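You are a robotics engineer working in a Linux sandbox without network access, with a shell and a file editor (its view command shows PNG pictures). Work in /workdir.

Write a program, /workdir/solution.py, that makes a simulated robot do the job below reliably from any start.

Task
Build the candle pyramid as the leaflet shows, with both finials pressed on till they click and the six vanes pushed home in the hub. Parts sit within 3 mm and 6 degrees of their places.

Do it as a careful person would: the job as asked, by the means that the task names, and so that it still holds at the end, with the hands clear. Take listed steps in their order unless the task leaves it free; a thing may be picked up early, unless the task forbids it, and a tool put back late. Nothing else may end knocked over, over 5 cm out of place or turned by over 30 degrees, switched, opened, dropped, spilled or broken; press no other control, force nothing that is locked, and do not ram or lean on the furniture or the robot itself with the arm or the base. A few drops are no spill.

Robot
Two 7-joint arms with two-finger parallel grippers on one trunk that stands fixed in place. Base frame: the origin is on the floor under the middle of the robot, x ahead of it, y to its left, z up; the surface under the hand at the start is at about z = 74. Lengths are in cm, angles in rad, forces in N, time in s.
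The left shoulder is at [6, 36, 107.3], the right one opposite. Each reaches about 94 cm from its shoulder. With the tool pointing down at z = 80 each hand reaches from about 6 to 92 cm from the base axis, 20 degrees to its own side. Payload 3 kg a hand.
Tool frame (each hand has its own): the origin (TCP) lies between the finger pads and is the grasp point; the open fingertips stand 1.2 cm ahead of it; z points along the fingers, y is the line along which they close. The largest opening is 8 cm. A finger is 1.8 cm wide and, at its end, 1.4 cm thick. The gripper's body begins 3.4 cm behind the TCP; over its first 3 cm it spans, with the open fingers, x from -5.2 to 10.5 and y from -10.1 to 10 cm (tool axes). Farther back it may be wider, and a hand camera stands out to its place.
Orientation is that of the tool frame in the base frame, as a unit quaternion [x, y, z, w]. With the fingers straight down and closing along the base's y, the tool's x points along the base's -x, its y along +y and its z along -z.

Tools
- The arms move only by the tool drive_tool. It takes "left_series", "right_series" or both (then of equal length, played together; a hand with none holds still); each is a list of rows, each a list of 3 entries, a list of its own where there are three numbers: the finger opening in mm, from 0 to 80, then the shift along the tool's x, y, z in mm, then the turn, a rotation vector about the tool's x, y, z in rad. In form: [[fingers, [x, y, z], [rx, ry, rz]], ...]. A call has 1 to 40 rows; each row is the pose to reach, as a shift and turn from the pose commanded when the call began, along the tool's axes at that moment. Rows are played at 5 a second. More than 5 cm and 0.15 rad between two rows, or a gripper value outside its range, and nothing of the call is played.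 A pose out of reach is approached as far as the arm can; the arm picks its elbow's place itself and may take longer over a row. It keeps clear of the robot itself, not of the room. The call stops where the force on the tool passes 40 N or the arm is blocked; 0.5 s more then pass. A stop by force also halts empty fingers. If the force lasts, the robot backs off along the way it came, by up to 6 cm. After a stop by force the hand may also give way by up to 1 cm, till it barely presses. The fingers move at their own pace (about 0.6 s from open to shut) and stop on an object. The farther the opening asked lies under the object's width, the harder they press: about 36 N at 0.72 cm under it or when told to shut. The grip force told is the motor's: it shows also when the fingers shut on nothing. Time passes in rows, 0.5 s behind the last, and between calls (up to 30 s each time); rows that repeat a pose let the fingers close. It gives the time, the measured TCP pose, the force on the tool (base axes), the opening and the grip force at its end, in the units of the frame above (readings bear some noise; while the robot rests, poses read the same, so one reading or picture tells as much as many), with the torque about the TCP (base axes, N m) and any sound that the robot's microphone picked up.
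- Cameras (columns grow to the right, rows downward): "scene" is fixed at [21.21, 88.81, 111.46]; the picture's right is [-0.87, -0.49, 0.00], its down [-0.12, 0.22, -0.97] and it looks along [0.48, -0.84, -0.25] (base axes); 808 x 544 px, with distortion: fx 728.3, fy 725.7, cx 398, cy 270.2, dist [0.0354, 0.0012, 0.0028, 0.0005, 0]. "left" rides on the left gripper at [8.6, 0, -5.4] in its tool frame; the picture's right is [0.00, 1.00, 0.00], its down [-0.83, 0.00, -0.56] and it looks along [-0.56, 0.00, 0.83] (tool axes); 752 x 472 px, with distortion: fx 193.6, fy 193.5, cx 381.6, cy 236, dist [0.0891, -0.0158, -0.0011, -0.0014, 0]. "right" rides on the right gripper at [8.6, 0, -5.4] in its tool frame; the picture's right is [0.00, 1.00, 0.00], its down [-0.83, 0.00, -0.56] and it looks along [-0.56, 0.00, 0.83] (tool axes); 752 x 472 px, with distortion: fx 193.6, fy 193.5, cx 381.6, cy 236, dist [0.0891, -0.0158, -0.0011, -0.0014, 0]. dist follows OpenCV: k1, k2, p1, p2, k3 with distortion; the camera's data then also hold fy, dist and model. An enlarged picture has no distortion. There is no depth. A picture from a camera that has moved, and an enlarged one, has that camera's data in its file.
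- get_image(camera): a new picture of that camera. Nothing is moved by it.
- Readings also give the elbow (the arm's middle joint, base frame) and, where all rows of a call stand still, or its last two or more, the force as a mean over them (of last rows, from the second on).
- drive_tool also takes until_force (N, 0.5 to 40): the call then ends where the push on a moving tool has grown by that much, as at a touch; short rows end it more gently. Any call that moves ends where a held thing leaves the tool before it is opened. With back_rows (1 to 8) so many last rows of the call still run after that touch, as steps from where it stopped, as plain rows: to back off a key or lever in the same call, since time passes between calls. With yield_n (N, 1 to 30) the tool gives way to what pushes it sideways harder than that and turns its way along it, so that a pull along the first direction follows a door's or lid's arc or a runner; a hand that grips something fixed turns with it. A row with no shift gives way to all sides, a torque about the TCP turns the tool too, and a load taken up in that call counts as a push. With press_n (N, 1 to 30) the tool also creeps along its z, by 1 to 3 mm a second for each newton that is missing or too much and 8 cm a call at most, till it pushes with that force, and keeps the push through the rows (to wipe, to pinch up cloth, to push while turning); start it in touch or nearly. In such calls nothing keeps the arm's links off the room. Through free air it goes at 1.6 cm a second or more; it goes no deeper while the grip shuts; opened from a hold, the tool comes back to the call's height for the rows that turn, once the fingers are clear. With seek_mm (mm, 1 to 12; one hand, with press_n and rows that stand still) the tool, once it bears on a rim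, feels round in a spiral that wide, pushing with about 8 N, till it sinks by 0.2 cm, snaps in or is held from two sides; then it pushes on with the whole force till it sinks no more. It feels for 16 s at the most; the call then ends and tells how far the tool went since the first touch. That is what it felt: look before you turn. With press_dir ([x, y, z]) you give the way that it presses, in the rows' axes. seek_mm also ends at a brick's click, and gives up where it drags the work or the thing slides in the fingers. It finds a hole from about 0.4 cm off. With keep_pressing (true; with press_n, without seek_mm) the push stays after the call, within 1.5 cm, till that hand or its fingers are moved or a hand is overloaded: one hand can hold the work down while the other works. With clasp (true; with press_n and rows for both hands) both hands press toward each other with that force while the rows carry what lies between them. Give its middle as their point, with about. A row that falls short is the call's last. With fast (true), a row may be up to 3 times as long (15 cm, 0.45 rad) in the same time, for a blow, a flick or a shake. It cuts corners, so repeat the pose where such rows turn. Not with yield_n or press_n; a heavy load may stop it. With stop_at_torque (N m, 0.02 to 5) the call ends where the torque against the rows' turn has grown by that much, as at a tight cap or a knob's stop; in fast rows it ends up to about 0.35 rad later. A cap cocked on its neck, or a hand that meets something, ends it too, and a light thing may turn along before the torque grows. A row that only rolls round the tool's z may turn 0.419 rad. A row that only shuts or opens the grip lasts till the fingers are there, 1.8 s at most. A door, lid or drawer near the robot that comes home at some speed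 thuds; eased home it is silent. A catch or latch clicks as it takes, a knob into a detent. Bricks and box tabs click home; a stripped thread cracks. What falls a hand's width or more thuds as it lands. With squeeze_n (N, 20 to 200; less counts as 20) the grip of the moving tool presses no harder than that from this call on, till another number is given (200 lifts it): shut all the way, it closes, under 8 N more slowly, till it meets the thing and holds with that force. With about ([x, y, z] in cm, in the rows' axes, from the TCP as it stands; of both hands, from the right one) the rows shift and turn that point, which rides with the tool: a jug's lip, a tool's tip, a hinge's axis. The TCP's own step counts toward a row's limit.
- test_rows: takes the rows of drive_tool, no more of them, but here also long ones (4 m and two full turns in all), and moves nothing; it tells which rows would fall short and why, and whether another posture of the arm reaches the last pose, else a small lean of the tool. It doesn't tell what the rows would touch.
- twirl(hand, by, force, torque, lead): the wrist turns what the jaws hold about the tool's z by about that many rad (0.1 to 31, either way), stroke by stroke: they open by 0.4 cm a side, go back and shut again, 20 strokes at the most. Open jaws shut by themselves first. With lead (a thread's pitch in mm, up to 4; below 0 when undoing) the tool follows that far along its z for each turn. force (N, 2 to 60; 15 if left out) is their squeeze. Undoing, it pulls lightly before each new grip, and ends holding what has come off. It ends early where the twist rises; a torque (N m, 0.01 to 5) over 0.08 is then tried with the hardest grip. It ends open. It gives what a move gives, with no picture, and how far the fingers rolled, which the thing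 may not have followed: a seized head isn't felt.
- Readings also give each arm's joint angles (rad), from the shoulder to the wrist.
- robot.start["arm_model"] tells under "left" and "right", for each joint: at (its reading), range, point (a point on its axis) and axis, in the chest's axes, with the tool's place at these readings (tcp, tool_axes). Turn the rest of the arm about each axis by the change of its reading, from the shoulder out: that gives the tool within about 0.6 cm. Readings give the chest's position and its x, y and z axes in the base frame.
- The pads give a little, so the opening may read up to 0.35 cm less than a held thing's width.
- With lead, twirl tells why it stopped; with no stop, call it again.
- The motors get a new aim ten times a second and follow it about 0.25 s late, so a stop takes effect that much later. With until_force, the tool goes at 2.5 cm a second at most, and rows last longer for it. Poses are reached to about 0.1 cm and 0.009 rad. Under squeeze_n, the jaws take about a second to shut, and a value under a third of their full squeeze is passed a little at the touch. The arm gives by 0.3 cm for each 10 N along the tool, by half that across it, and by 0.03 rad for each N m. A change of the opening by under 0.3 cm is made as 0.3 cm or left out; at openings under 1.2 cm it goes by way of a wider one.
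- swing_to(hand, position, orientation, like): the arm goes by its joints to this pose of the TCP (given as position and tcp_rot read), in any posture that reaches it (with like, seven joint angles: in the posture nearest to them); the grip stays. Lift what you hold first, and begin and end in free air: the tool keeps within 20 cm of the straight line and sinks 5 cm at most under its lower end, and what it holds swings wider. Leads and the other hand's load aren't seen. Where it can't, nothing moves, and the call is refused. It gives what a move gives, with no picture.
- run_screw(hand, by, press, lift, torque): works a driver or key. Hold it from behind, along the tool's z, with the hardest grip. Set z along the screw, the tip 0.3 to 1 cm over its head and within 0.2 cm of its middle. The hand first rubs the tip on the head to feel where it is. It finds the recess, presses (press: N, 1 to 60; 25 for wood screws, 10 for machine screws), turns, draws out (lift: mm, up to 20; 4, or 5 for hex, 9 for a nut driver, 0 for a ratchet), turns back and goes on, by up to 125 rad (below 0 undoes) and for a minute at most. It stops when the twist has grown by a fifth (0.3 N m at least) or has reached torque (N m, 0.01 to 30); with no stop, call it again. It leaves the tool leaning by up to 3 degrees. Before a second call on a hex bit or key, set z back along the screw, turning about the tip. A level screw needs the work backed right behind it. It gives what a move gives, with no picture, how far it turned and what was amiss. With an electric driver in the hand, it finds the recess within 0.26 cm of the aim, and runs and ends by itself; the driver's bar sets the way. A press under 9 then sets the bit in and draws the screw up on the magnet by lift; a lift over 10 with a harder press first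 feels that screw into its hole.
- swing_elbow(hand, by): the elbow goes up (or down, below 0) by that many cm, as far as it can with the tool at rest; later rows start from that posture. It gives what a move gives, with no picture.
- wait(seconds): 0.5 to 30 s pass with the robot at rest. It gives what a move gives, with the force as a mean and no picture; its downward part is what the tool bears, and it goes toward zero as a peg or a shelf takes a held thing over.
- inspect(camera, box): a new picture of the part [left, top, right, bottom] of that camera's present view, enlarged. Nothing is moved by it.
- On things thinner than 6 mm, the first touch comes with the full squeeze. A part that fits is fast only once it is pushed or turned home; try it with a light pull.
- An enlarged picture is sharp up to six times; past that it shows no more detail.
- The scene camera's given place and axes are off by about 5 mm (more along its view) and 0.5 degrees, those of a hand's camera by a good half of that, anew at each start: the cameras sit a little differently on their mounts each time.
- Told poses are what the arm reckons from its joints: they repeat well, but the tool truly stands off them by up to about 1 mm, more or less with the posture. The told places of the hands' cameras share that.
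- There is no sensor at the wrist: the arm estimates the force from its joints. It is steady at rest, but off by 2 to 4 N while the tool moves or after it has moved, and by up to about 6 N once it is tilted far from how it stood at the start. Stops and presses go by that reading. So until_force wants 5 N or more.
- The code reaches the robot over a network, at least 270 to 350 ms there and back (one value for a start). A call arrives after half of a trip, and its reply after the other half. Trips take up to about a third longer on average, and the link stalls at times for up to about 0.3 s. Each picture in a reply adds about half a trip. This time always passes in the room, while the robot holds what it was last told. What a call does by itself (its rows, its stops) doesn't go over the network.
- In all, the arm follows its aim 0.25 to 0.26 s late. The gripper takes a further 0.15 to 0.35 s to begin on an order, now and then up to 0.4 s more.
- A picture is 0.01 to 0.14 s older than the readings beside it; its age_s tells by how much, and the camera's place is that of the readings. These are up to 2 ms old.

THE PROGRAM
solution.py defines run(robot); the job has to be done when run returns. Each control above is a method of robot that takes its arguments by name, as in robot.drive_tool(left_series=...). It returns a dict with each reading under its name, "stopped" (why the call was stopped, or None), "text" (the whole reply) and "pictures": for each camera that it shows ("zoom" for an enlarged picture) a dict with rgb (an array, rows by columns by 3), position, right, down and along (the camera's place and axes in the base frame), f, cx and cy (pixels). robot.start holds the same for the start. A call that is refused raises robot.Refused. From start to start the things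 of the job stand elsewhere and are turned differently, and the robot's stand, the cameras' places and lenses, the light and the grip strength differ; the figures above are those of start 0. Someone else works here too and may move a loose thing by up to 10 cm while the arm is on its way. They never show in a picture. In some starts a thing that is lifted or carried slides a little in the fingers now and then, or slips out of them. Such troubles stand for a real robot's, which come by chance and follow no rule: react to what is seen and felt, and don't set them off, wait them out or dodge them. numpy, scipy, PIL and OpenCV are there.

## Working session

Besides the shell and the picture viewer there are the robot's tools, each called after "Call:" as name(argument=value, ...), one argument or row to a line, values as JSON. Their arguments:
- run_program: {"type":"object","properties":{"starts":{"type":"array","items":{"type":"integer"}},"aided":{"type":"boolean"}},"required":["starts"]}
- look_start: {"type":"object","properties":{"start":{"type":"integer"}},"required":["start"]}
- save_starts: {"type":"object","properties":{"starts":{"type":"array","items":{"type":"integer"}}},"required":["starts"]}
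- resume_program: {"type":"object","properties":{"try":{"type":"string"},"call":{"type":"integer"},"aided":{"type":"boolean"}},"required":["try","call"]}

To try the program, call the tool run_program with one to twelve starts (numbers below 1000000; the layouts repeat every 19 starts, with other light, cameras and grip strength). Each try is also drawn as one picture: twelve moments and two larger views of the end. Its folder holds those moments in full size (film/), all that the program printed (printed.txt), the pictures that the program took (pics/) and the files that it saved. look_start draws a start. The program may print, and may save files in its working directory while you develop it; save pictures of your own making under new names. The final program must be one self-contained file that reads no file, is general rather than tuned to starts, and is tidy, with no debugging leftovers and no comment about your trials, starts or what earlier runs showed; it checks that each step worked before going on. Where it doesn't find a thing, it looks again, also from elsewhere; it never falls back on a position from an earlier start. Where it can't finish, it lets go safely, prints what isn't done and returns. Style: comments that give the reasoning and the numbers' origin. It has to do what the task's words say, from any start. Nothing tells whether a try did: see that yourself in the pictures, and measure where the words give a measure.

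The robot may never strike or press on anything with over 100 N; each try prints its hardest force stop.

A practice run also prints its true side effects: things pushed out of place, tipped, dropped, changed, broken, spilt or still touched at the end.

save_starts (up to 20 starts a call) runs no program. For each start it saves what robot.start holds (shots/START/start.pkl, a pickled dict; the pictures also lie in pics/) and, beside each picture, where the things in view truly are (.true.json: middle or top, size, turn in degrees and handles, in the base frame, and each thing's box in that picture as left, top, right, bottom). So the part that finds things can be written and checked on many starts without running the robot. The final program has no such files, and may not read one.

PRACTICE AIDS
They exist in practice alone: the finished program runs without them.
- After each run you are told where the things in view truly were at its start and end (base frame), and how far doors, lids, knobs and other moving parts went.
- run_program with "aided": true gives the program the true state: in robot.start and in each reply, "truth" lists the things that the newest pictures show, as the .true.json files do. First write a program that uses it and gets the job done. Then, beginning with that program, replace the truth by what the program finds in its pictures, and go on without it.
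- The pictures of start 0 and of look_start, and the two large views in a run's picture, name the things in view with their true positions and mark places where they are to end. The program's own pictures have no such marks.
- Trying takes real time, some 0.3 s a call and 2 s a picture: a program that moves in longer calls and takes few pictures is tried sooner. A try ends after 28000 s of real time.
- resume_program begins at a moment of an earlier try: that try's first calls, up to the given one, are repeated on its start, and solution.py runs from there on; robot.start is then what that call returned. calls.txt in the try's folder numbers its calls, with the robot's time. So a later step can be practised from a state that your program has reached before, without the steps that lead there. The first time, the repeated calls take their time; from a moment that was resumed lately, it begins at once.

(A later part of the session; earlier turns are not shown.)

```bash
cd /workdir; cat src/d_view.py src/e_survey.py
```

```text
# ---------------------------------------------------------------- fitting models to pictures

class View:
    """An undistorted picture and the pose of the camera that took it."""

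    def __init__(self, picture, pose):
        self.rgb, self.pose = np.asarray(picture["rgb"]), pose
        self.f, self.centre = picture["f"], np.array([picture["cx"], picture["cy"]], float)
        self.height, self.width = self.rgb.shape[:2]
        self.blind = np.zeros((self.height, self.width), bool)  # where the robot is in the way
        self.hands = []  # the same for a close picture: the grippers as they stood
        # The root evens out contrast between light and shade; the blur takes the grain away.
        self.tones = cv2.GaussianBlur(np.sqrt(self.rgb.astype(np.float32) / 255), (0, 0), 0.8)

    @property
    def eye(self):
        return self.pose[:3, 3]

    def project(self, points):
        local = (points - self.eye) @ self.pose[:3, :3]
        depth = np.maximum(local[..., 2], 1e-3)
        return self.centre + self.f * local[..., :2] / depth[..., None], depth

    def cells(self, pixels):
        """Row and column indices of pixels, and which of them are in plain view."""
        u, v = np.moveaxis(np.round(pixels).clip(-1, 1e4).astype(int), -1, 0)
        index = v.clip(0, self.height - 1), u.clip(0, self.width - 1)
        inside = (u > 1) & (u < self.width - 2) & (v > 1) & (v < self.height - 2)
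        return index, inside & ~self.blind[index]

    def across(self, points, tangents):
        """Directions in the picture that stand square on these edges."""
        along = self.project(points + 0.01 * tangents)[0] - self.project(points)[0]
        return unit(along)[..., ::-1] * (1, -1)

    def lines(self, thing, others):
        """Indices of those edge points of a thing that nothing hides, a few pixels apart."""
        model = thing.model
        shown = model.lines(apply(inverse(thing.pose), self.eye))
        pixels, _ = self.project(apply(thing.pose, model.points[shown]))
        seen = self.cells(pixels)[1]
        shown = shown[seen][thinned(pixels[seen], 2.5)]
        shown = shown[::len(shown) // 700 + 1]
        for other in [thing] * bool(model.solids) + [o for o in others if o is not thing] + self.hands:
            # A mark may lie a little under its face, so it is tested from 0.3 cm above.
            raised = model.points[shown] + 0.3 * model.left[shown] * model.mark[shown, None]
            shown = shown[~other.hides(apply(thing.pose, raised), self.eye)]
        return shown

    def match(self, thing, reach, others):
        """Looks for the thing's edges, up to reach (cm) across where its pose puts them.

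        Gives the model's points, the normals and the pixels found, and how clear each edge was.
        """
        model, shown = thing.model, self.lines(thing, others)
        if not len(shown):
            return np.zeros((0, 3)), np.zeros((0, 2)), np.zeros((0, 2)), np.zeros(0)
        points = apply(thing.pose, model.points[shown])
        pixels, depth = self.project(points)
        normals = self.across(points, model.tangents[shown] @ thing.pose[:3, :3].T)
        along = normals[:, ::-1] * (-1, 1)
        span = max(reach * self.f / np.median(depth), 2.0)
        step = max(0.5, span / 40)
        offsets = step * np.arange(-int(span / step) - 3, int(span / step) + 4)
        strip = 0
        for aside in (-1.2, 0, 1.2):  # a mean along the edge tells it from grain
            grid = ((pixels + aside * along)[:, None] + offsets[:, None] * normals[:, None])
            grid = grid.astype(np.float32)
            strip = strip + cv2.remap(self.tones, grid[..., 0], grid[..., 1], cv2.INTER_CUBIC,
                                      borderMode=cv2.BORDER_REPLICATE) / 3
        rise = strip[:, 4:] - strip[:, :-4]
        # A hole is dark inside, which tells its rim from that of the peg which is held before it.
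        inward = self.project(points + 0.01 * model.inward[shown] @ thing.pose[:3, :3].T)[0] - pixels
        slope = norm(rise) * (rise.sum(-1) * (inward * normals).sum(1)[:, None] <= 0)
        before, peak, after = slope[:, :-2], slope[:, 1:-1], slope[:, 2:]
        offsets = offsets[3:-3]
        merit = peak * ((peak >= before) & (peak > after)) * np.exp(-(offsets / span) ** 2)
        rows, best = np.arange(len(shown)), merit.argmax(1)
        before, peak, after = before[rows, best], peak[rows, best], after[rows, best]
        between = 0.5 * (before - after) / np.minimum(before - 2 * peak + after, -1e-6)
        found = pixels + (offsets[best] + step * between.clip(-1, 1))[:, None] * normals
        # Grain makes slopes of about 0.01; an edge of 0.06 is beyond doubt.
        clarity = ((peak - 0.015) / 0.045).clip(0, 1) * (merit[rows, best] > 0)
        return model.points[shown], normals, found, clarity * self.cells(found)[1]


def fit(thing, views, spread, reach, others=(), pivot=None):
    """Moves a thing till its edges lie on those of the views; gives the share of them that do.

    spread says how far the present pose may be off along and about (degrees) the axes of pivot,
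    which by default are the base frame's, at the thing's origin.
    """
    pivot = frame(thing.pose[:3, 3]) if pivot is None else pivot
    local, before = inverse(pivot) @ thing.pose, thing.pose
    prior = 1 / np.r_[spread[:3], np.radians(spread[3:])] ** 2
    total, share = np.zeros(6), 0.0
    for span in np.r_[np.geomspace(reach, 0.06, 3 + int(5 * reach)), 0.06]:
        matches = [view.match(thing, span, others) for view in views]
        if sum(m[3].sum() for m in matches) < 12:
            return 0.0
        clarity = np.concatenate([m[3] for m in matches])
        for _ in range(4):
            misses, slopes, grains = [], [], []
            for view, (points, normals, found, _) in zip(views, matches):
                points = apply(thing.pose, points)
                pixels, depth = view.project(points)
                misses.append(((found - pixels) * normals).sum(1) * depth / view.f)
                across = np.c_[normals, -((pixels - view.centre) * normals).sum(1) / view.f]
                across = across @ view.pose[:3, :3].T @ pivot[:3, :3]
                slopes.append(np.c_[across, np.cross(apply(inverse(pivot), points) - total[:3], across)])
                grains.append(np.hypot(0.6 * depth / view.f, 0.015))  # of the picture and the model
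            miss, slope, grain = np.concatenate(misses), np.vstack(slopes), np.concatenate(grains)
            scale = np.maximum(grain, span / 3)
            weight = clarity / (1 + (miss / scale) ** 2) ** 2 / scale ** 2
            weight *= min(1, 60 / clarity.sum())  # neighbours on an edge err alike
            normal = slope.T @ (weight[:, None] * slope) + np.diag(prior)
            change = np.linalg.solve(normal, slope.T @ (weight * miss) - prior * total)
            spun = Rotation.from_rotvec(change[3:]) * Rotation.from_rotvec(total[3:])
            total = np.r_[total[:3] + change[:3], spun.as_rotvec()]
            thing.pose = pivot @ motion(total) @ local
        share = np.mean((clarity > 0.2) & (abs(miss) < 1.7 * grain))
    if not thing.model.period:  # its turn about its own axis does not show, so it stays as it was
        thing.pose = frame(thing.pose[:3, 3], (swing(before[:3, 2], thing.pose[:3, 2]) @ before)[:3, :3])
    return share


def best_fit(thing, starts, enough, views, *how):
    """Fits from one starting pose after another, till a share is enough; gives the best share."""
    best = -1.0
    for start in starts:
        trial = Thing(thing.model, start)
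        share = fit(trial, views, *how)
        if share > best + 0.04:  # shares scatter by that much, and the earlier starts are likelier
            best, thing.pose = share, trial.pose
        if best > enough:
            break
    return best


def darkness(thing, view, others):
    """How well the holes of a thing lie on dark spots: about 0.5 for each, and below 0 on plain wood."""
    model, shown = thing.model, view.lines(thing, others)
    shown = shown[model.mark[shown]]
    points, inward = model.points[shown], model.inward[shown]
    facing = (model.left[shown] * unit(apply(inverse(thing.pose), view.eye) - points)).sum(1)
    inside, seen = view.cells(view.project(apply(thing.pose, points + 0.13 * inward))[0])
    outside, seen_too = view.cells(view.project(apply(thing.pose, points - 0.2 * inward))[0])
    drop = (view.tones[outside] - view.tones[inside]).mean(1).clip(-0.05, 0.1)
    return ((drop - 0.025) * (facing - 0.3).clip(0) * (seen & seen_too)).sum()


def scan(thing, views, poses, step, others=(), marks=False):
    """Gives a thing the one of these poses, about step (cm) apart, that has most edge under it."""
    model, poses = thing.model, np.array(poses)
    turns = poses[:, :3, :3].transpose(0, 2, 1)
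    score = -1e-3 * norm(poses[:, :3, 3] - thing.pose[:3, 3])
    for view in views:
        shown = np.flatnonzero(model.mark) if marks else view.lines(thing, others)
        shown = shown[::len(shown) // 150 + 1]
        if not len(shown):
            continue
        points = model.points[shown] @ turns + poses[:, None, :3, 3]
        pixels, depth = view.project(points)
        normals = view.across(points, model.tangents[shown] @ turns)
        blur = max(0.5 * step * view.f / np.median(depth), 0.7)
        soft = cv2.GaussianBlur(view.tones, (0, 0), min(blur, 20))
        ahead, seen = view.cells(pixels + 1.5 * blur * normals)
        behind, seen_too = view.cells(pixels - 1.5 * blur * normals)
        if marks:
            seen &= (model.left[shown] @ turns * unit(view.eye - points)).sum(-1) > 0.2
        contrast = norm(soft[ahead] - soft[behind]).clip(0, 0.15) - 0.03
        score = score + (contrast * (seen & seen_too)).mean(1)
    thing.pose = poses[score.argmax()]


def slide(thing, views, reach, step, others=(), pivot=np.eye(4)):
    """Tries a grid of shifts, up to reach along each axis of pivot."""
    grid = itertools.product(*(step * np.arange(-int(r / step), int(r / step) + 1) for r in reach))
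    scan(thing, views, [frame(pivot[:3, :3] @ g) @ thing.pose for g in grid], step, others)


def lean(thing, views, reach, centre, others=()):
    """Tries leaning a long thing about a point, by up to reach degrees to all sides."""
    length = norm(thing.skin - centre).max()
    steps = np.arange(-np.radians(reach), np.radians(reach), 0.5 / length)
    leans = [np.r_[0, 0, 0, thing.pose[:3, :2] @ pair] for pair in itertools.product(steps, steps)]
    scan(thing, views, [about(centre, motion(six)) @ thing.pose for six in leans], 0.5, others)


def spin(thing, views):
    """Finds how a round thing is turned about its axis, from its holes, cups or slots."""
    model = thing.model
    step = 0.15 / norm(model.points[model.mark, :2]).max()
    turns = np.arange(-model.period / 2, model.period / 2, np.degrees(step))
    scan(thing, views, [thing.pose @ turn(Z, a) for a in turns], 0.15, marks=True)


# ---------------------------------------------------------------- finding things in wide pictures

# Colours as (log red/green, log blue/green), less those of the table in the same camera, which
# takes the cast of light and camera away. Each runs along a line from glare to shade.
COLOURS = {
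    "table": [(-0.05, 0.06), (0.04, -0.05)],
    "white": [(0.11, -0.14), (0.14, -0.21)],
    "pale": [(0.18, -0.31), (0.33, -0.57)],
    "brown": [(0.37, -0.29), (0.6, -0.58)],
    "green": [(-0.17, -0.32), (-0.42, -0.55)],
    "red": [(0.85, -0.45), (1.45, -0.33)],
}
MUTE = len(COLOURS)  # a pixel that has no vote


def chroma(view):
    logs = np.log(cv2.GaussianBlur(view.rgb.astype(np.float32), (0, 0), 0.6) + 6)
    return logs[..., [0, 2]] - logs[..., [1]]


def table_chroma(views):
    """The table's colour: it fills most of the plane in front of the robot, and is the bluest."""
    plane = np.array(list(itertools.product(range(38, 90), range(-50, 50), [TABLE])), float)
    samples = []
    for view in views:
        index, seen = view.cells(view.project(plane)[0])
        samples.append(chroma(view)[index][seen])
    samples = np.vstack(samples)
    return np.median(samples[samples[:, 1] > np.percentile(samples[:, 1], 40)], 0)


def classify(view, table):
    """For each pixel, the number of the nearest colour."""
    tint, distances = chroma(view) - np.float32(table), []
    for start, end in np.float32(list(COLOURS.values())):
        share = ((tint - start) @ (end - start) / norm(end - start) ** 2).clip(0, 1)
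        distances.append(norm(tint - start - share[..., None] * (end - start)))
    return np.where(view.blind, MUTE, np.argmin(distances, 0)).astype(np.uint8)


def silhouette(view, points, size):
    """The pixels covered by balls of this radius (cm) about the points."""
    mask = np.zeros((view.height, view.width), np.uint8)
    pixels, depth = view.project(points)
    radii = size * view.f / depth + 1
    shown = (depth > 1) & (abs(pixels - view.centre).max(1) < view.width)
    for (u, v), radius in zip(np.round(pixels[shown]).astype(int).tolist(), radii[shown]):
        cv2.circle(mask, (u, v), round(radius), 1, -1)
    return mask > 0


class Votes:
    """Tells for each cell of the space over the table what share of the views show a colour there."""

    CELL = 0.5
    CORNER = np.array([20, -70, TABLE + 0.15])
    SHAPE = (192, 280, 32)

    def __init__(self, views, area=None):
        self.views, self.pixels = views, []
        cells = (np.indices(self.SHAPE).reshape(3, -1).T * self.CELL + self.CORNER).astype(np.float32)
        for view in views:
            view.known = np.zeros_like(view.blind)
            (row, column), seen = view.cells(view.project(cells)[0])
            self.pixels.append(np.where(seen, row * view.width + column, -1).astype(np.int32))
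        self.over_table = np.ones(self.SHAPE[:2] + (1,), bool)
        self.table = self.table_top() if area is None else area  # two corners of what is searched
        spots = cells.reshape(*self.SHAPE, 3)[:, :, :1, :2]
        self.over_table = ((spots >= self.table[0]) & (spots <= self.table[1])).all(-1)

    def table_top(self):
        top = self.share("table")[..., 0] > 0.5
        xs, ys = (np.flatnonzero(n > 0.2 * n.max()) for n in (top.sum(1), top.sum(0)))
        return np.array([(xs[0], ys[0]), (xs[-1], ys[-1])]) * self.CELL + self.CORNER[:2]

    def share(self, colour):
        """A cell needs three views to be placed in depth: two count for less, and one is no vote."""
        number = list(COLOURS).index(colour)
        ayes, votes = np.zeros((2, len(self.pixels[0])), np.uint8)
        for view, pixels in zip(self.views, self.pixels):
            shown = np.where(view.known & (view.colours == number), MUTE, view.colours)
            shown = np.append(shown, MUTE).astype(np.uint8)[pixels]
            ayes += shown == number
            votes += shown != MUTE
        ayes, votes = ayes.reshape(self.SHAPE), votes.reshape(self.SHAPE)
        return np.where(self.over_table & (votes > 1), ayes / np.float32(3).clip(votes), np.nan)

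    def showing(self, thing):
        """The five nearest of the views that take a thing in."""
        views = [view for view in self.views if view.cells(view.project(thing.middle)[0])[1]]
        return sorted(views, key=lambda view: norm(view.eye - thing.middle))[:5]

    def claim(self, thing):
        """Marks the pixels that a known thing accounts for: they speak for no other."""
        for view in self.views:
            own = view.colours == list(COLOURS).index(thing.model.colour)
            if thing.model is LEAFLET:  # its print has all the colours of the parts
                own = view.colours != list(COLOURS).index("table")
            view.known |= own & silhouette(view, thing.skin, 2.2 * thing.model.spacing)

    def guesses(self, share, model, rest, near):
        """Likely poses of a resting model, best first: its colour inside it and not round it."""
        inside, outside = (apply(rest, p) - self.CORNER * Z for p in template(model, rest))
        centre = inside[norm(inside - np.median(inside, 0)).argmin()]
        layer = int(np.clip(round(centre[2] / self.CELL), 0, self.SHAPE[2] - 1))
        spots = np.argwhere(ndimage.binary_dilation(share[..., layer] > 0.55, iterations=round(min(model.radius, 6))))
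        if near is not None:
            spots = spots[norm(spots * self.CELL + self.CORNER[:2] - near[:2]) < model.radius]
        if not len(spots):
            return []
        spots, found = spots[thinned(spots, 1 + int(model.radius / 12))], []
        upright = abs(rest[2, 2]) > 0.999
        step = min(np.degrees(0.7 / norm((inside - centre)[:, :2]).max()), 20)
        turns = np.arange(0, model.period if upright else 360, step)
        if model is LEAFLET:
            turns = np.arange(-20, 20, step)  # it faces the robot
        for yaw in [0] if upright and model.round else turns:
            pose = turn(Z, yaw) @ frame(-centre * (1, 1, 0))
            score = self.mean(share, spots, apply(pose, inside), 0)
            best = np.flatnonzero(score > 0.5)
            score = score[best] - self.mean(share, spots[best], apply(pose, outside), 1)
            order = np.argsort(-score)[:(score > 0.25).sum()]
            for i in order[thinned(spots[best[order]], 4)][:25] if len(order) else ():
                place = spots[best[i]] * self.CELL + self.CORNER[:2]
                found.append((score[i], shift(*place) @ pose @ rest))
        poses = [pose for _, pose in sorted(found, key=lambda guess: -guess[0])]
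        return [p for p in poses if (np.diff([self.table[0], apply(p, model.middle)[:2], self.table[1]], axis=0) > 0).all()]

    def mean(self, share, spots, points, doubt):
        """The mean share at the points about each spot; where under half vote, doubt fills in."""
        cells = np.round(points / self.CELL).astype(int)
        x, y = ((spots[:, [i]] + cells[:, i]).clip(0, self.SHAPE[i] - 1) for i in (0, 1))
        votes = share[x, y, cells[:, 2].clip(0, self.SHAPE[2] - 1)]
        known = (~np.isnan(votes)).sum(1)
        lacking = (0.5 * len(points) - known).clip(0)
        return (np.nansum(votes, 1) + doubt * lacking) / (known + lacking)


def template(model, rest):
    """Points just inside a resting model's own colour, and points 0.8 cm beside it."""
    skin, normals = model.skin, model.normals
    height, rise = apply(rest, skin)[:, 2] - TABLE, normals @ rest[2, :3]
    low = height < Votes.CELL * Votes.SHAPE[2]
    if model is TURNTABLE:
        low &= skin[:, 2] < 3  # the spindle is seen against the disc, so it tells nothing
    if model is LEAFLET:
        low &= (height < 1.5) & (skin[:, 0] < -8)  # only its foot is seen against the table
    inside = (skin - 0.2 * normals)[low & ((rise > -0.5) | (model is LEAFLET))]
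    beside = unit(normals - rise[:, None] * rest[2, :3])
    outside = (skin + 0.8 * beside)[low & (abs(rise) < 0.6)]
    outside = outside[~model.holds(outside, 0.5)]
    return [points[::len(points) // 90 + 1] for points in (inside, outside)]


def agreement(thing, views):
    """The share of a thing's surface that has its colour; nil if known things account for that."""
    model, right, new = thing.model, [], 0
    points = apply(thing.pose, model.skin - 0.1 * model.normals)
    normals = model.normals @ thing.pose[:3, :3].T
    for view in views:
        index, seen = view.cells(view.project(points)[0])
        seen &= (normals * unit(view.eye - points)).sum(1) > 0.3
        same = view.colours[index] == list(COLOURS).index(model.colour)
        right += list(same[seen & (same | ~view.known[index])])  # others may stand in front of it
        new += (seen & same & ~view.known[index]).sum()
    return np.mean(right) if new > (0.04 if model in FIXTURES else 0.2) * len(right) else 0.0


def looseness(thing):
    """How far the pose of a loose thing may differ from the rest that it was taken to have."""
    if abs(thing.pose[2, 2]) < 0.9995 or thing.model in (TURNTABLE, VANE):
        return 1, 1, 0.5, 8, 8, 10
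    return 1, 1, 0.5 if thing.model in (CANDLE, POST) else 0.03, 0.5, 0.5, 10


def alike(model, a, b):
    """Whether two poses of a model are within reach of the same fit."""
    axis = 2 if model.round else 0
    turned = angle(a[:3, axis], b[:3, axis])
    if not model.round and model.period == 180:
        turned = min(turned, 180 - turned)
    return turned < 25 and norm(apply(a, model.middle) - apply(b, model.middle)) < 1 + model.radius / 6


def overlap(a, b):
    """Whether much of one thing lies in another (a candle in its rack has a fifth in it)."""
    if norm(a.middle - b.middle) > a.model.radius + b.model.radius:
        return False
    return b.model.holds(apply(inverse(b.pose), a.skin)).mean() > (0.06 if a.model is b.model else 0.35)


def merit(thing, votes, things, itself=None):
    """Fits a guess, and tells how well edges and colour bear it out: over 0.7 is beyond doubt."""
    model, others = thing.model, [other for other in things if other is not itself]
    views = votes.showing(thing)
    if not views:
        return 0.0
    reach = (2, 5, 0) if model in FIXTURES else (1, 1, 0)
    slide(thing, views, reach, 0.33, others, turn(Z, bearing(thing.pose[:3, 0])))
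    if model is TURNTABLE:
        lean(thing, views, 24, apply(thing.pose, 2.4 * Z), others)
    if model.round and model.period:
        spin(thing, views)
    return fit(thing, views, looseness(thing), 0.6, others) * agreement(thing, views) ** 0.5


def squared(thing):
    """The pose of a thing that stands about level, made exactly so: the fit tells height less well."""
    for tilt, floor in RESTS.get(thing.model, [(0, 0)]):
        rest = turn(Z, bearing(thing.pose[:3, 0])) @ resting(thing.model, tilt, floor)
        offset = thing.middle - apply(rest, thing.model.middle)
        if not tilt and angle(thing.pose[:3, 2], Z) < 6 and abs(offset[2]) < 0.65:
            return shift(*offset[:2]) @ rest
    return thing.pose


def find(votes, model, count, things, near=None):
    """Adds up to count more of a model to things, trying its usual rests first."""
    share, sure, unsure = votes.share(model.colour), [], []
    # A finial is some ten pixels wide: how it lies is left to a closer look.
    usual = [(0, 0)] if model is FINIAL else RESTS.get(model, [(0, 0)])
    fallen = list(itertools.product(dict(usual), LEDGES)) if model in RESTS else []
    for rank, rest in enumerate(usual + fallen):
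        if len(sure) == count or rank == len(usual) and len(sure + unsure) >= count:
            break
        tried = []
        for pose in votes.guesses(share, model, resting(model, *rest), near):
            thing = Thing(model, pose)
            if len(sure) == count or len(tried) > 6 + 3 * count:
                break
            if any(alike(model, pose, other) for other in tried) or any(
                    model.holds(apply(inverse(other.pose), thing.middle), 1.2) for other in sure):
                continue
            tried.append(pose)
            score = merit(thing, votes, things)
            note("merit", thing, score)
            thing.sure = score > 0.7 and rank < len(usual) and model is not FINIAL or model in FIXTURES
            if any(overlap(thing, other) for other in things + sure):
                continue
            if score > 0.7:
                sure.append(thing)
            elif score > (0.3 if model is FINIAL else 0.42) or model in FIXTURES:
                unsure.append((score, thing))
    for _, thing in sorted(unsure, key=lambda pair: -pair[0]):
        if len(sure) < count and not any(overlap(thing, other) for other in sure):
            sure.append(thing)
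    for thing in sure:
        thing.pose = squared(thing)
        things.append(thing)
        votes.claim(thing)


def lacking(things, model):
    return KIT.get(model, 1) - sum(thing.model is model for thing in things)


def find_all(votes, things):
    """Looks for whatever is not yet among the things; the easiest to tell come first."""
    for thing in things:
        votes.claim(thing)
    for model in (LEAFLET, BASE, CANDLE, TREE, CROSSBAR, HUB, POST, CANDLE_RACK, POST_RACK, TURNTABLE,
                  VANE, RAILS, FINIAL):
        borne = [thing.middle for thing in things if thing.model is FIXTURES.get(model)]
        if lacking(things, model):
            find(votes, model, lacking(things, model), things, np.median(borne, 0) if borne else None)
    for rack, part in itertools.product(things, things):
        if FIXTURES.get(rack.model) is part.model and part.model.round and part.pose[2, 2] > 0.999 \
                and rack.model.holds(apply(inverse(rack.pose), part.pose[:3, 3] + 0.2 * Z)):
            part.pose[2, 3] = TABLE + RESTS[part.model][0][1]  # it stands in a hole, not on the table
```

```bash
cd /workdir; cat src/f_arm.py src/g_robot.py
```

```text
# ---------------------------------------------------------------- the arms' reach and bulk

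# Link lengths and joint ranges are those of robot.start["arm_model"]; the left arm counts its
# twisting joints the other way round.
SHOULDER = {hand: np.array([6, 36 * SIDE[hand], 107.3]) for hand in HANDS}
UPPER_ARM, FOREARM, WRIST = np.array([(8.25, 0, 31.6), (-8.25, 0, 38.4), (-8.8, 0, 20.7)])
SIGNS = {"left": np.array([-1, 1, -1, 1, -1, 1, -1]), "right": np.ones(7)}
LOWEST = np.array([-2.86, -1.727, -2.86, 0.105, -2.86, -0.575, -3.647])
HIGHEST = np.array([2.86, 1.727, 2.86, 3.036, 2.86, 3.124, 2.076])


def bend(a):
    c, s, o = np.cos(a), np.sin(a), 0 * a
    return np.stack([c, o, s, o, o + 1, o, -s, o, c], -1).reshape(np.shape(a) + (3, 3))


def twist(a):
    c, s, o = np.cos(a), np.sin(a), 0 * a
    return np.stack([c, -s, o, s, c, o, o, o, o + 1], -1).reshape(np.shape(a) + (3, 3))


def chain(hand, joints):
    """Elbow, wrist, and the tool's place and axes, for joint angles (rad)."""
    q = np.moveaxis(joints * SIGNS[hand], -1, 0)
    axes = twist(q[0]) @ bend(q[1]) @ twist(q[2])
    elbow = SHOULDER[hand] + axes @ UPPER_ARM
    axes = axes @ bend(q[3])
    wrist = elbow + axes @ FOREARM
    axes = axes @ twist(q[4]) @ bend(q[5])
    return elbow, wrist, wrist + axes @ WRIST, axes @ twist(q[6])


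def postures(hand, tool):
    """Joint angles that reach a pose: the last joint is tried in steps, the others follow from it."""
    q7 = np.linspace(LOWEST[6], HIGHEST[6], 240) * SIGNS[hand][6]
    axes6 = tool[:3, :3] @ twist(-q7)
    reach = tool[:3, 3] - SHOULDER[hand] - axes6 @ WRIST
    a, b, found = norm(UPPER_ARM), norm(FOREARM), []
    with np.errstate(invalid="ignore"):  # what is out of reach becomes NaN, and drops out below
        q4 = np.arccos((norm(reach) ** 2 - a * a - b * b) / (2 * a * b)) + np.radians(angle(UPPER_ARM, FOREARM))
        reach4, reach6 = bend(-q4) @ UPPER_ARM + FOREARM, np.einsum("nji,nj->ni", axes6, reach)
        either_way = np.arccos(reach4[:, 2] / np.hypot(reach6[:, 0], reach6[:, 2]))
    for way in (1, -1):
        q6 = (np.arctan2(-reach6[:, 0], reach6[:, 2]) + way * either_way + 1.5) % (2 * np.pi) - 1.5
        axes5 = axes6 @ bend(-q6)
        reach5 = np.einsum("nji,nj->ni", axes5, reach) / reach4[:, :1]
        q5 = np.arctan2(-reach5[:, 1], reach5[:, 0])
        axes3 = axes5 @ twist(-q5) @ bend(-q4)
        for s in (1, -1):
            q1 = np.arctan2(s * axes3[:, 1, 2], s * axes3[:, 0, 2])
            q3 = np.arctan2(s * axes3[:, 2, 1], -s * axes3[:, 2, 0])
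            found.append(np.c_[q1, s * np.arccos(axes3[:, 2, 2].clip(-1, 1)), q3, q4, q5, q6, q7])
    joints = np.vstack(found) * SIGNS[hand]
    return joints[((joints > LOWEST + 0.06) & (joints < HIGHEST - 0.06)).all(1)]


def strain(hand, joints):
    """How awkward postures are: a low or stretched elbow, twisted links, joints near their ends."""
    ends = np.minimum(joints - LOWEST, HIGHEST - joints)
    return (0.12 * (140 - chain(hand, joints)[0][..., 2]) + 0.4 * abs(joints[..., [0, 2, 4]]).sum(-1)
            + 30 * ((0.45 - ends).clip(0) ** 2).sum(-1) + 30 * (0.9 - joints[..., 3]).clip(0) ** 2)


def nearest(hand, tool, joints, within=np.inf):
    """The posture for a pose that is next to the given one, if there is one within so many rad."""
    found = postures(hand, tool)
    apart = norm(found - joints)
    return found[apart.argmin()] if len(found) and apart.min() < within else None


def segment_distance(points, start, end):
    share = ((points - start) @ (end - start) / max(norm(end - start) ** 2, 1e-9)).clip(0, 1)
    return norm(points - start - share[:, None] * (end - start))


def limbs(hand, joints):
    """Upper arm, forearm and wrist as (start, end, radius)."""
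    elbow, wrist, place, axes = chain(hand, joints)
    return [(SHOULDER[hand], elbow, 8), (elbow, wrist, 7), (wrist, place - 20.7 * axes[:, 2], 5.5)]


class Gripper:
    """A hand as boxes with rounded edges, measured in side views from the other hand."""

    # Ranges along the tool's x, y and z, and the radius added all round.
    FINGER = np.array([(-0.9, 0.9, 0, 1.45, -0.55, 1.2, 0), (-1.05, 1.05, 0.8, 2.1, -1.4, -0.55, 0),
                       (-1.05, 1.05, 0.9, 2.65, -3.4, -1.4, 0)])
    BODY = np.array([(-2.1, 2.1, -10.1, 10.1, -6, -3.35, 0), (-5.2, -2, -2, 2, -7.8, -4, 0),
                     (-2.7, 2.7, -9.6, 9.6, -14.5, -6.5, 0.5), (0, 0, 0, 0, -22, -13, 4.6),
                     (3, 7, 0, 0, -9, -7.2, 0.7), (9.2, 9.2, 0, 0, -6.3, -6.3, 2)])
    WANTED = np.r_[[0.12] * 6, 0.3, 0.3, 0.5, 0.7, 0.4, 0.4]  # least room round each box

    def __init__(self, pose, gap):
        finger = self.FINGER + (0, 0, gap / 2, gap / 2, 0, 0, 0)
        boxes = np.vstack([finger, finger * (1, 1, -1, -1, 1, 1, 1), self.BODY])
        self.pose, self.radii = pose, boxes[:, 6]
        self.centres = (boxes[:, 0:6:2] + boxes[:, 1:6:2]) / 2
        self.halves = abs(boxes[:, 0:6:2] - self.centres)

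    def room(self, points):
        """By how much the nearest point is farther off than wanted."""
        local = apply(inverse(self.pose), points)
        local = local[(abs(local - (3, 0, -12)) < (13, 15, 19)).all(1)]
        outside = abs(local[:, None] - self.centres) - self.halves
        distance = norm(outside.clip(0)) + outside.max(-1).clip(None, 0)
        return (distance - self.radii - self.WANTED).min(initial=5)

    def room_along(self, direction):
        """The least coordinate along a direction that the hand takes up, with the room it wants."""
        extent = self.halves @ abs(direction @ self.pose[:3, :3]) + self.radii + self.WANTED
        return (apply(self.pose, self.centres) @ direction - extent).min()

    def hides(self, points, eye):
        """Which points the fingers or the palm hide."""
        points, eye = (apply(inverse(self.pose), p) for p in (points, eye))
        ray = (eye - points + 1e-9)[:, None]
        a, b = ((self.centres[:8] + s * self.halves[:8] - points[:, None]) / ray for s in (1, -1))
        return (np.minimum(a, b).max(2).clip(0) < np.maximum(a, b).min(2).clip(None, 1)).any(1)

    @property
    def skin(self):
        points = []
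        for centre, half, radius in zip(self.centres, self.halves, self.radii):
            grid = np.array(list(itertools.product(
                *(np.linspace(-h, h, int(2.5 * h) + 2) for h in half + radius))))
            grid = grid[np.isclose(abs(grid), half + radius).any(1)]
            core = grid.clip(-half, half)
            points.append(centre + core + radius * unit(grid - core))
        return apply(self.pose, np.vstack(points))


def arm_skin(hand, joints):
    ball = unit([p for p in itertools.product(range(-2, 3), repeat=3) if max(map(abs, p)) == 2])
    return np.vstack([centre + radius * ball for start, end, radius in limbs(hand, joints)
                      for centre in np.linspace(start, end, 9)])


class Obstacles:
    """What an arm has to keep clear of: points on things, the table, and the walls at its edges."""

    SILL = 6.5  # a window sill juts out this far from the wall on the right

    def __init__(self, points, table):
        self.points = np.vstack([np.zeros((1, 3))] + points)
        self.coarse = self.points[thinned(self.points, 1.5)]
        self.planes = [(Z, TABLE), (-X, -table[1, 0]), (Y, table[0, 1] + self.SILL)]
        self.tree = cKDTree(self.points)

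    def hand_room(self, tool, gap):
        gripper = Gripper(tool, gap)
        near = self.points[norm(self.points - apply(tool, -8 * Z)) < 20]
        return min(gripper.room(near), *(gripper.room_along(n) - d for n, d in self.planes))

    def arm_room(self, hand, joints):
        """Like hand_room; an arm wants 1.5 cm, as its elbow wanders a little by itself."""
        room = []
        for start, end, radius in limbs(hand, joints):
            room.append(segment_distance(self.coarse, start, end).min() - radius)
            room += [end @ n - d - radius for n, d in self.planes]
        return min(room) - 1.5

    def load_room(self, skin):
        return min(self.tree.query(skin[::len(skin) // 250 + 1], distance_upper_bound=6)[0].min(),
                   *((skin @ n).min() - d for n, d in self.planes))

    def posture(self, hand, tool, also=()):
        """(cost, joints) of the easiest free posture for a pose; it has to lead on to these others."""
        found = postures(hand, tool)
        if len(found):
            found = found[np.argsort(strain(hand, found))]
            found = found[thinned(found, 0.25)][:8]
        best = np.inf, None
        for joints in found:
            cost = strain(hand, joints)
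            if cost > best[0]:
                break
            onward = [nearest(hand, pose, joints, 0.9) for pose in also]
            if all(q is not None for q in onward):
                room = self.arm_room(hand, joints)
                cost = max(strain(hand, q) for q in onward + [joints]) + max(4 - room, 0)
                if room > 0 and cost < best[0]:
                    best = cost, joints
        return best


# ---------------------------------------------------------------- moving and looking

# A hand's camera in the tool frame, as the task gives it.
MOUNT = frame((8.6, 0, -5.4), np.c_[Y, unit((-0.8275, 0, -0.5615)), unit((-0.5615, 0, 0.8275))])
PICTURE = np.array([752, 472])

# Edges of a finger that its camera sees well (y from the pad's face), measured in enlarged pictures.
FINGER_LINES = np.array([
    (0.835, 0.947, 0.89, 0.835, 0.947, -0.36), (0.835, 1.442, 0.84, 0.835, 1.442, -0.31),
    (0.835, 0.15, 1.05, 0.835, 1.1, 1.05), (0.7, 0.803, -0.51, -0.75, 0.803, -0.51),
    (-0.835, 0.1, -0.51, -0.835, 0.6, -0.51), (0.94, 1.578, -0.66, 0.94, 2.444, -1.96),
    (0.94, 2.555, -2.26, 0.94, 2.555, -2.96), (-0.99, 0.884, -0.61, -0.99, 1.436, -1.66)]).reshape(-1, 2, 3)
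OPEN_FINGERS = Model("fingers", "white", [], [
    (line, unit((1, 0, -0.6))) for line in
    [*(FINGER_LINES + 3.995 * Y), *(FINGER_LINES + 3.995 * Y) * (1, -1, 1),
     np.array([(1.35, -5, -3.345), (1.35, 5, -3.345)])]], spacing=0.04, period=360)


def straight(start, end, step):
    """Poses along a straight way, at most step (cm) and 0.13 rad apart, without the first."""
    six = difference(start, end)
    count = int(max(norm(six[:3]) / step, norm(six[3:]) / 0.13)) + 1
    return [start @ motion(six * (i + 1) / count) for i in range(count)]


def parking(hand):
    """High over the table's near corner: out of the other arm's way, and clear of the wall."""
    return shift(36, 38 * SIDE[hand], TABLE + 56) @ DOWN


def halfway(hand):
    """An easy pose in front of the shoulder, over all that stands on the table."""
    return shift(33, 34 * SIDE[hand], TABLE + 34) @ DOWN


class Arms:
    """The robot, what it holds, and the things that it knows of."""

    def __init__(self, robot):
        self.robot, self.readings = robot, dict(robot.start)
        self.lens = robot.start["pictures"]
        self.opening = {hand: 8.0 for hand in HANDS}
        self.mount = {hand: MOUNT for hand in HANDS}
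        self.reckoned = {hand: self.told(hand) for hand in HANDS}
        self.load = {}  # hand: (thing, its pose in the tool frame)
        self.things = []
        self.vacated = []  # poses on the rails that vanes have been taken from
        self.balks = []  # tool poses that could not be got to, or at which a grasp failed
        self.clicks = 0
        self.table = np.array([(20, -57), (94, 57)], float)  # a cautious guess, till it is seen

    # ---- readings

    def call(self, name, **arguments):
        reply = getattr(self.robot, name)(**arguments)
        self.readings.update(reply)
        self.clicks += any(word in str(reply.get("heard")) for word in ("snap", "click"))
        for hand in HANDS:
            # A reading scatters by 0.05 cm and 0.2 degrees, more than a short move errs by. So the
            # pose is reckoned from the last picture and the moves since, unless the reading says no.
            if norm(difference(self.reckoned[hand], self.told(hand)) * (1, 1, 1, 15, 15, 15)) > 0.24:
                self.reckoned[hand] = self.told(hand)
        self.follow()
        if self.load and "left the tool" in str(reply.get("stopped")):
            self.lose(*self.load)
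        return reply

    def lose(self, hand):
        thing, _ = self.load.pop(hand)
        self.things.remove(thing)
        raise Trouble(f"the {thing.model.name} has slipped out of the fingers")

    def follow(self):
        for hand, (thing, grasp) in self.load.items():
            self.put(thing, self.tool(hand) @ grasp)

    def put(self, thing, pose):
        """Gives a thing a new pose; what is fitted to it goes along."""
        change = pose @ inverse(thing.pose)
        thing.pose = pose
        for other in self.things:
            if other.seat is thing and other.model is HUB:  # it does not turn with the spindle
                self.put(other, frame(apply(change, other.pose[:3, 3]), other.pose[:3, :3]))
            elif other.seat is thing:
                self.put(other, change @ other.pose)

    def told(self, hand):
        axes = Rotation.from_quat(self.readings[hand + "_tcp_rot"]).as_matrix()
        return frame(self.readings[hand + "_position"], axes)

    def tool(self, hand):
        return self.reckoned[hand]

    def force(self, hand):
        return np.array(self.readings[hand + "_ft_force"])

    def joints(self, hand):
        return np.array(self.readings[hand + "_joint angles"])

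    def gap(self, hand):
        return self.readings[hand + "_finger_gap"]

    def gripper(self, hand):
        return Gripper(self.tool(hand), self.gap(hand))

    def bulk(self, hand):
        return [self.gripper(hand).skin, arm_skin(hand, self.joints(hand))]

    def obstacles(self, without=(), more=()):
        return Obstacles([thing.skin for thing in self.things if thing not in without] + list(more), self.table)

    # ---- short moves

    def drive(self, hand, poses, **options):
        """Plays poses as rows; gives the reply of the last call."""
        for first in range(0, len(poses), 40):
            steps = [difference(self.tool(hand), pose) for pose in poses[first:first + 40]]
            rows = [[10 * self.opening[hand], (10 * s[:3]).tolist(), s[3:].tolist()] for s in steps]
            self.reckoned[hand] = poses[first:first + 40][-1]
            reply = self.call("drive_tool", **{hand + "_series": rows}, **options)
            if reply["stopped"] or "press_n" in options:
                self.reckoned[hand] = self.told(hand)
                self.follow()
                break
        return reply

    def move(self, hand, pose, step=3.0, **options):
        """A straight move through free air; it takes a second go if the arm began under load."""
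        for _ in range(2):
            stopped = self.drive(hand, straight(self.tool(hand), pose, step), **options)["stopped"]
            if norm(difference(self.tool(hand), pose)[:3]) < 0.5:
                return
            if stopped:
                break
        raise Trouble(f"the {hand} hand fell short: {stopped or 'out of reach'}")

    def fingers(self, hand, opening, **options):
        self.opening[hand] = float(np.clip(opening, 0, 8))
        self.drive(hand, [self.tool(hand)] * 3, **options)

    # ---- long moves

    def travel(self, hand, goal, posture=None, unjam=True):
        """Takes the tool to a pose: up as far as needed, across by the joints, and down."""
        thing, grasp = self.load.get(hand, (None, None))
        obstacles = self.obstacles([thing], self.bulk(OTHER[hand]))
        start, joints, gap = self.tool(hand), self.joints(hand), self.gap(hand)
        posture = obstacles.posture(hand, goal)[1] if posture is None else posture
        if posture is None:
            raise Blocked(f"the {hand} hand has no posture for {goal[:3, 3].round()}")

        def room(tool):
            load = obstacles.load_room(apply(tool @ grasp, thing.model.skin)) if thing else np.inf
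            return min(obstacles.hand_room(tool, gap), load - 0.15)

        def ladder(pose, at):
            """Ever higher poses over one, drawn in a little toward the shoulder, with their postures."""
            inward, least, rungs = unit((SHOULDER[hand] - pose[:3, 3]) * (1, 1, 0)), min(room(pose), 0), []
            for slope in (0, 0.4, 1):
                q = at
                for height in range(0, 27, 2):
                    tool = frame(height * (Z + slope * inward)) @ pose
                    q = nearest(hand, tool, q, 0.6) if height else q
                    if q is None or room(tool) < least - 0.05:
                        break
                    if height % 4 == 0 and (height or not slope) and room(tool) > 1.5:
                        rungs.append((height * (1 + slope), tool, q))
            return rungs

        line = straight(start, goal, 1)
        if len(line) < 9 and nearest(hand, goal, joints, 0.6) is not None and norm(posture - joints) < 0.9 \
                and min(map(room, line)) > min(room(start), room(goal), 0.3) - 0.05:
            return self.move(hand, goal)
        rises = ladder(start, joints)
        for way in (Z, -start[:3, 2]) if unjam and not rises else ():
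            # At the end of a joint's range there is no telling how the arm will rise, so it is tried.
            line = straight(start, frame(8 * way) @ start, 1)
            if min(map(room, line)) > min(room(start), 0) - 0.05:
                self.drive(hand, line, until_force=12)
                return self.travel(hand, goal, posture, False)
        ways = sorted(itertools.product(rises, ladder(goal, posture)), key=lambda way: way[0][0] + way[1][0])
        stations = [obstacles.posture(hand, pose)[1] for pose in (halfway(hand), parking(hand))]
        for between in [[]] + [[station] for station in stations if station is not None]:
            for (up, first, q1), (down, _, q2) in ways:
                stops = [q1] + between + [q2]
                path = np.vstack([np.linspace(a, b, int(abs(a - b).max() / 0.07) + 2)
                                  for a, b in zip(stops, stops[1:])])
                if all(room(frame(*chain(hand, q)[2:])) > 1.4 and obstacles.arm_room(hand, q) > 0
                       for q in path[np.argsort(np.arange(len(path)) % 5, kind="stable")]):
                    if up:
                        self.move(hand, first)
                    for stop in stops[1:]:
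                        self.sweep(hand, stop)
                    return self.move(hand, goal) if down else None
        self.balks.append(goal)
        raise Blocked(f"the {hand} arm has no free way to {goal[:3, 3].round()}")

    def reach(self, hand, goal):
        """Travels to a pose that could be done without; False if there is no way."""
        try:
            self.travel(hand, goal)
        except NoWay:
            return False
        return True

    def sweep(self, hand, joints, halvings=2):
        """Goes straight by the joints, in pieces that keep within what swing_to allows."""
        path = np.linspace(self.joints(hand), joints, 21)
        pieces = int(np.ptp(path, axis=0).max() / 0.5) + 1
        if hand in self.load and pieces > 1 and halvings:  # a long swing with a load may go a way of its own
            for stop in np.linspace(path[0], joints, pieces + 1)[1:]:
                self.sweep(hand, stop, 0)
            return None
        places, axes = chain(hand, path)[2:]
        sag = places[[0, -1], 2].min() - places[:, 2].min()
        if not halvings or sag < 4 and segment_distance(places, places[0], places[-1]).max() < 17:
            try:
                reply = self.call("swing_to", hand=hand, position=places[-1].tolist(), like=joints.tolist(),
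                                  orientation=Rotation.from_matrix(axes[-1]).as_quat().tolist())
            except self.robot.Refused:
                if not halvings:
                    return self.drive(hand, [frame(*pose) for pose in zip(places, axes)])
            else:
                if norm(self.tool(hand)[:3, 3] - places[-1]) > 1:
                    raise Trouble(f"the {hand} arm was stopped on its way ({reply['stopped']})")
                return None
        self.sweep(hand, path[10], halvings - 1)
        return self.sweep(hand, joints, halvings - 1)

    def park(self, hand):
        if norm(difference(self.tool(hand), parking(hand))) > 1:
            self.travel(hand, parking(hand))

    # ---- pictures

    def picture(self, hand, box):
        picture = self.call("inspect", camera=hand, box=[int(edge) for edge in box])["pictures"]["zoom"]
        left, _, right = np.linalg.svd(np.c_[picture["right"], picture["down"], picture["along"]])
        tool = frame(picture["position"], left @ right) @ inverse(MOUNT)
        note("drift", difference(self.reckoned[hand], tool))
        self.reckoned[hand] = tool
        self.follow()
        return View(picture, tool @ self.mount[hand])

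    def close_view(self, hand, points):
        """An enlarged picture that just takes in these points."""
        lens = self.lens[hand]
        local = apply(inverse(self.tool(hand) @ self.mount[hand]), points)
        rays = local[:, :2] / local[:, 2:].clip(1)
        rays *= 1 + 0.07 * norm(rays)[:, None].clip(0, 1.3) ** 2  # the lens's distortion, roughly
        pixels = (lens["f"] * rays + (lens["cx"], lens["cy"])).clip(0, PICTURE)
        size = PICTURE * np.clip(((np.ptp(pixels, axis=0) + 16) / PICTURE).max(), 1 / 6, 1)
        corner = ((pixels.min(0) + pixels.max(0) - size) / 2).clip(0, PICTURE - size)
        view = self.picture(hand, np.r_[corner, corner + size])
        view.hands = [self.gripper(either) for either in HANDS]
        return view

    def look_round(self, points, count, elevation, distance):
        """Enlarged pictures of these points from several sides, by the nearer hand that is free."""
        target, views = (points.min(0) + points.max(0)) / 2, []
        hand = min(HANDS, key=lambda hand: norm(target - SHOULDER[hand]) + 100 * (hand in self.load))
        self.park(OTHER[hand])
        obstacles = self.obstacles()
        for aside in (-50, 50, 0, 110, -110, 180):
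            for farther, steeper in itertools.product((1, 1.3, 1.7), (0, -15, 20)):
                # With the fingers straight down, the camera looks down at 56 degrees.
                tool = (frame(target) @ turn(Z, bearing(target - SHOULDER[hand]) + aside)
                        @ turn(Y, elevation + steeper - 56) @ DOWN @ frame(-apply(MOUNT, farther * distance * Z)))
                if len(views) < count and obstacles.hand_room(tool, 8) > 2 and self.reach(hand, tool):
                    views.append(self.close_view(hand, points))
                    break
        return views

    def wide_view(self, hand):
        view = self.picture(hand, np.r_[0, 0, PICTURE])
        mask, gripper = np.zeros(view.blind.shape, np.uint8), self.gripper(hand)
        for centre, half in zip(gripper.centres[:7], gripper.halves[:7] + 0.1):
            corners = apply(gripper.pose, centre + half * np.array(list(itertools.product((1, -1), repeat=3))))
            cv2.fillConvexPoly(mask, cv2.convexHull(view.project(corners)[0].clip(-2e4, 2e4).astype(np.int32)), 1)
        held = [thing.skin for thing, _ in self.load.values()]
        view.blind = (mask > 0) | silhouette(view, np.vstack([self.gripper(OTHER[hand]).skin, *held]), 0.8)
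        return view

    def calibrate(self, hand):
        """Finds how the camera really sits, from the open fingers; False if their edges fit badly."""
        self.fingers(hand, 8)
        views = [self.picture(hand, (left, 285, left + 200, 411)) for left in (170, 393)]
        for view in views:
            view.pose = MOUNT
        fingers = Thing(OPEN_FINGERS, np.eye(4))
        slide(fingers, views, (0.9, 0.7, 0.9), 0.1)
        share = fit(fingers, views, [0.5] * 6, 0.2)
        note("calibrate", share)
        self.mount[hand] = inverse(fingers.pose) @ MOUNT
        return share > 0.6
```

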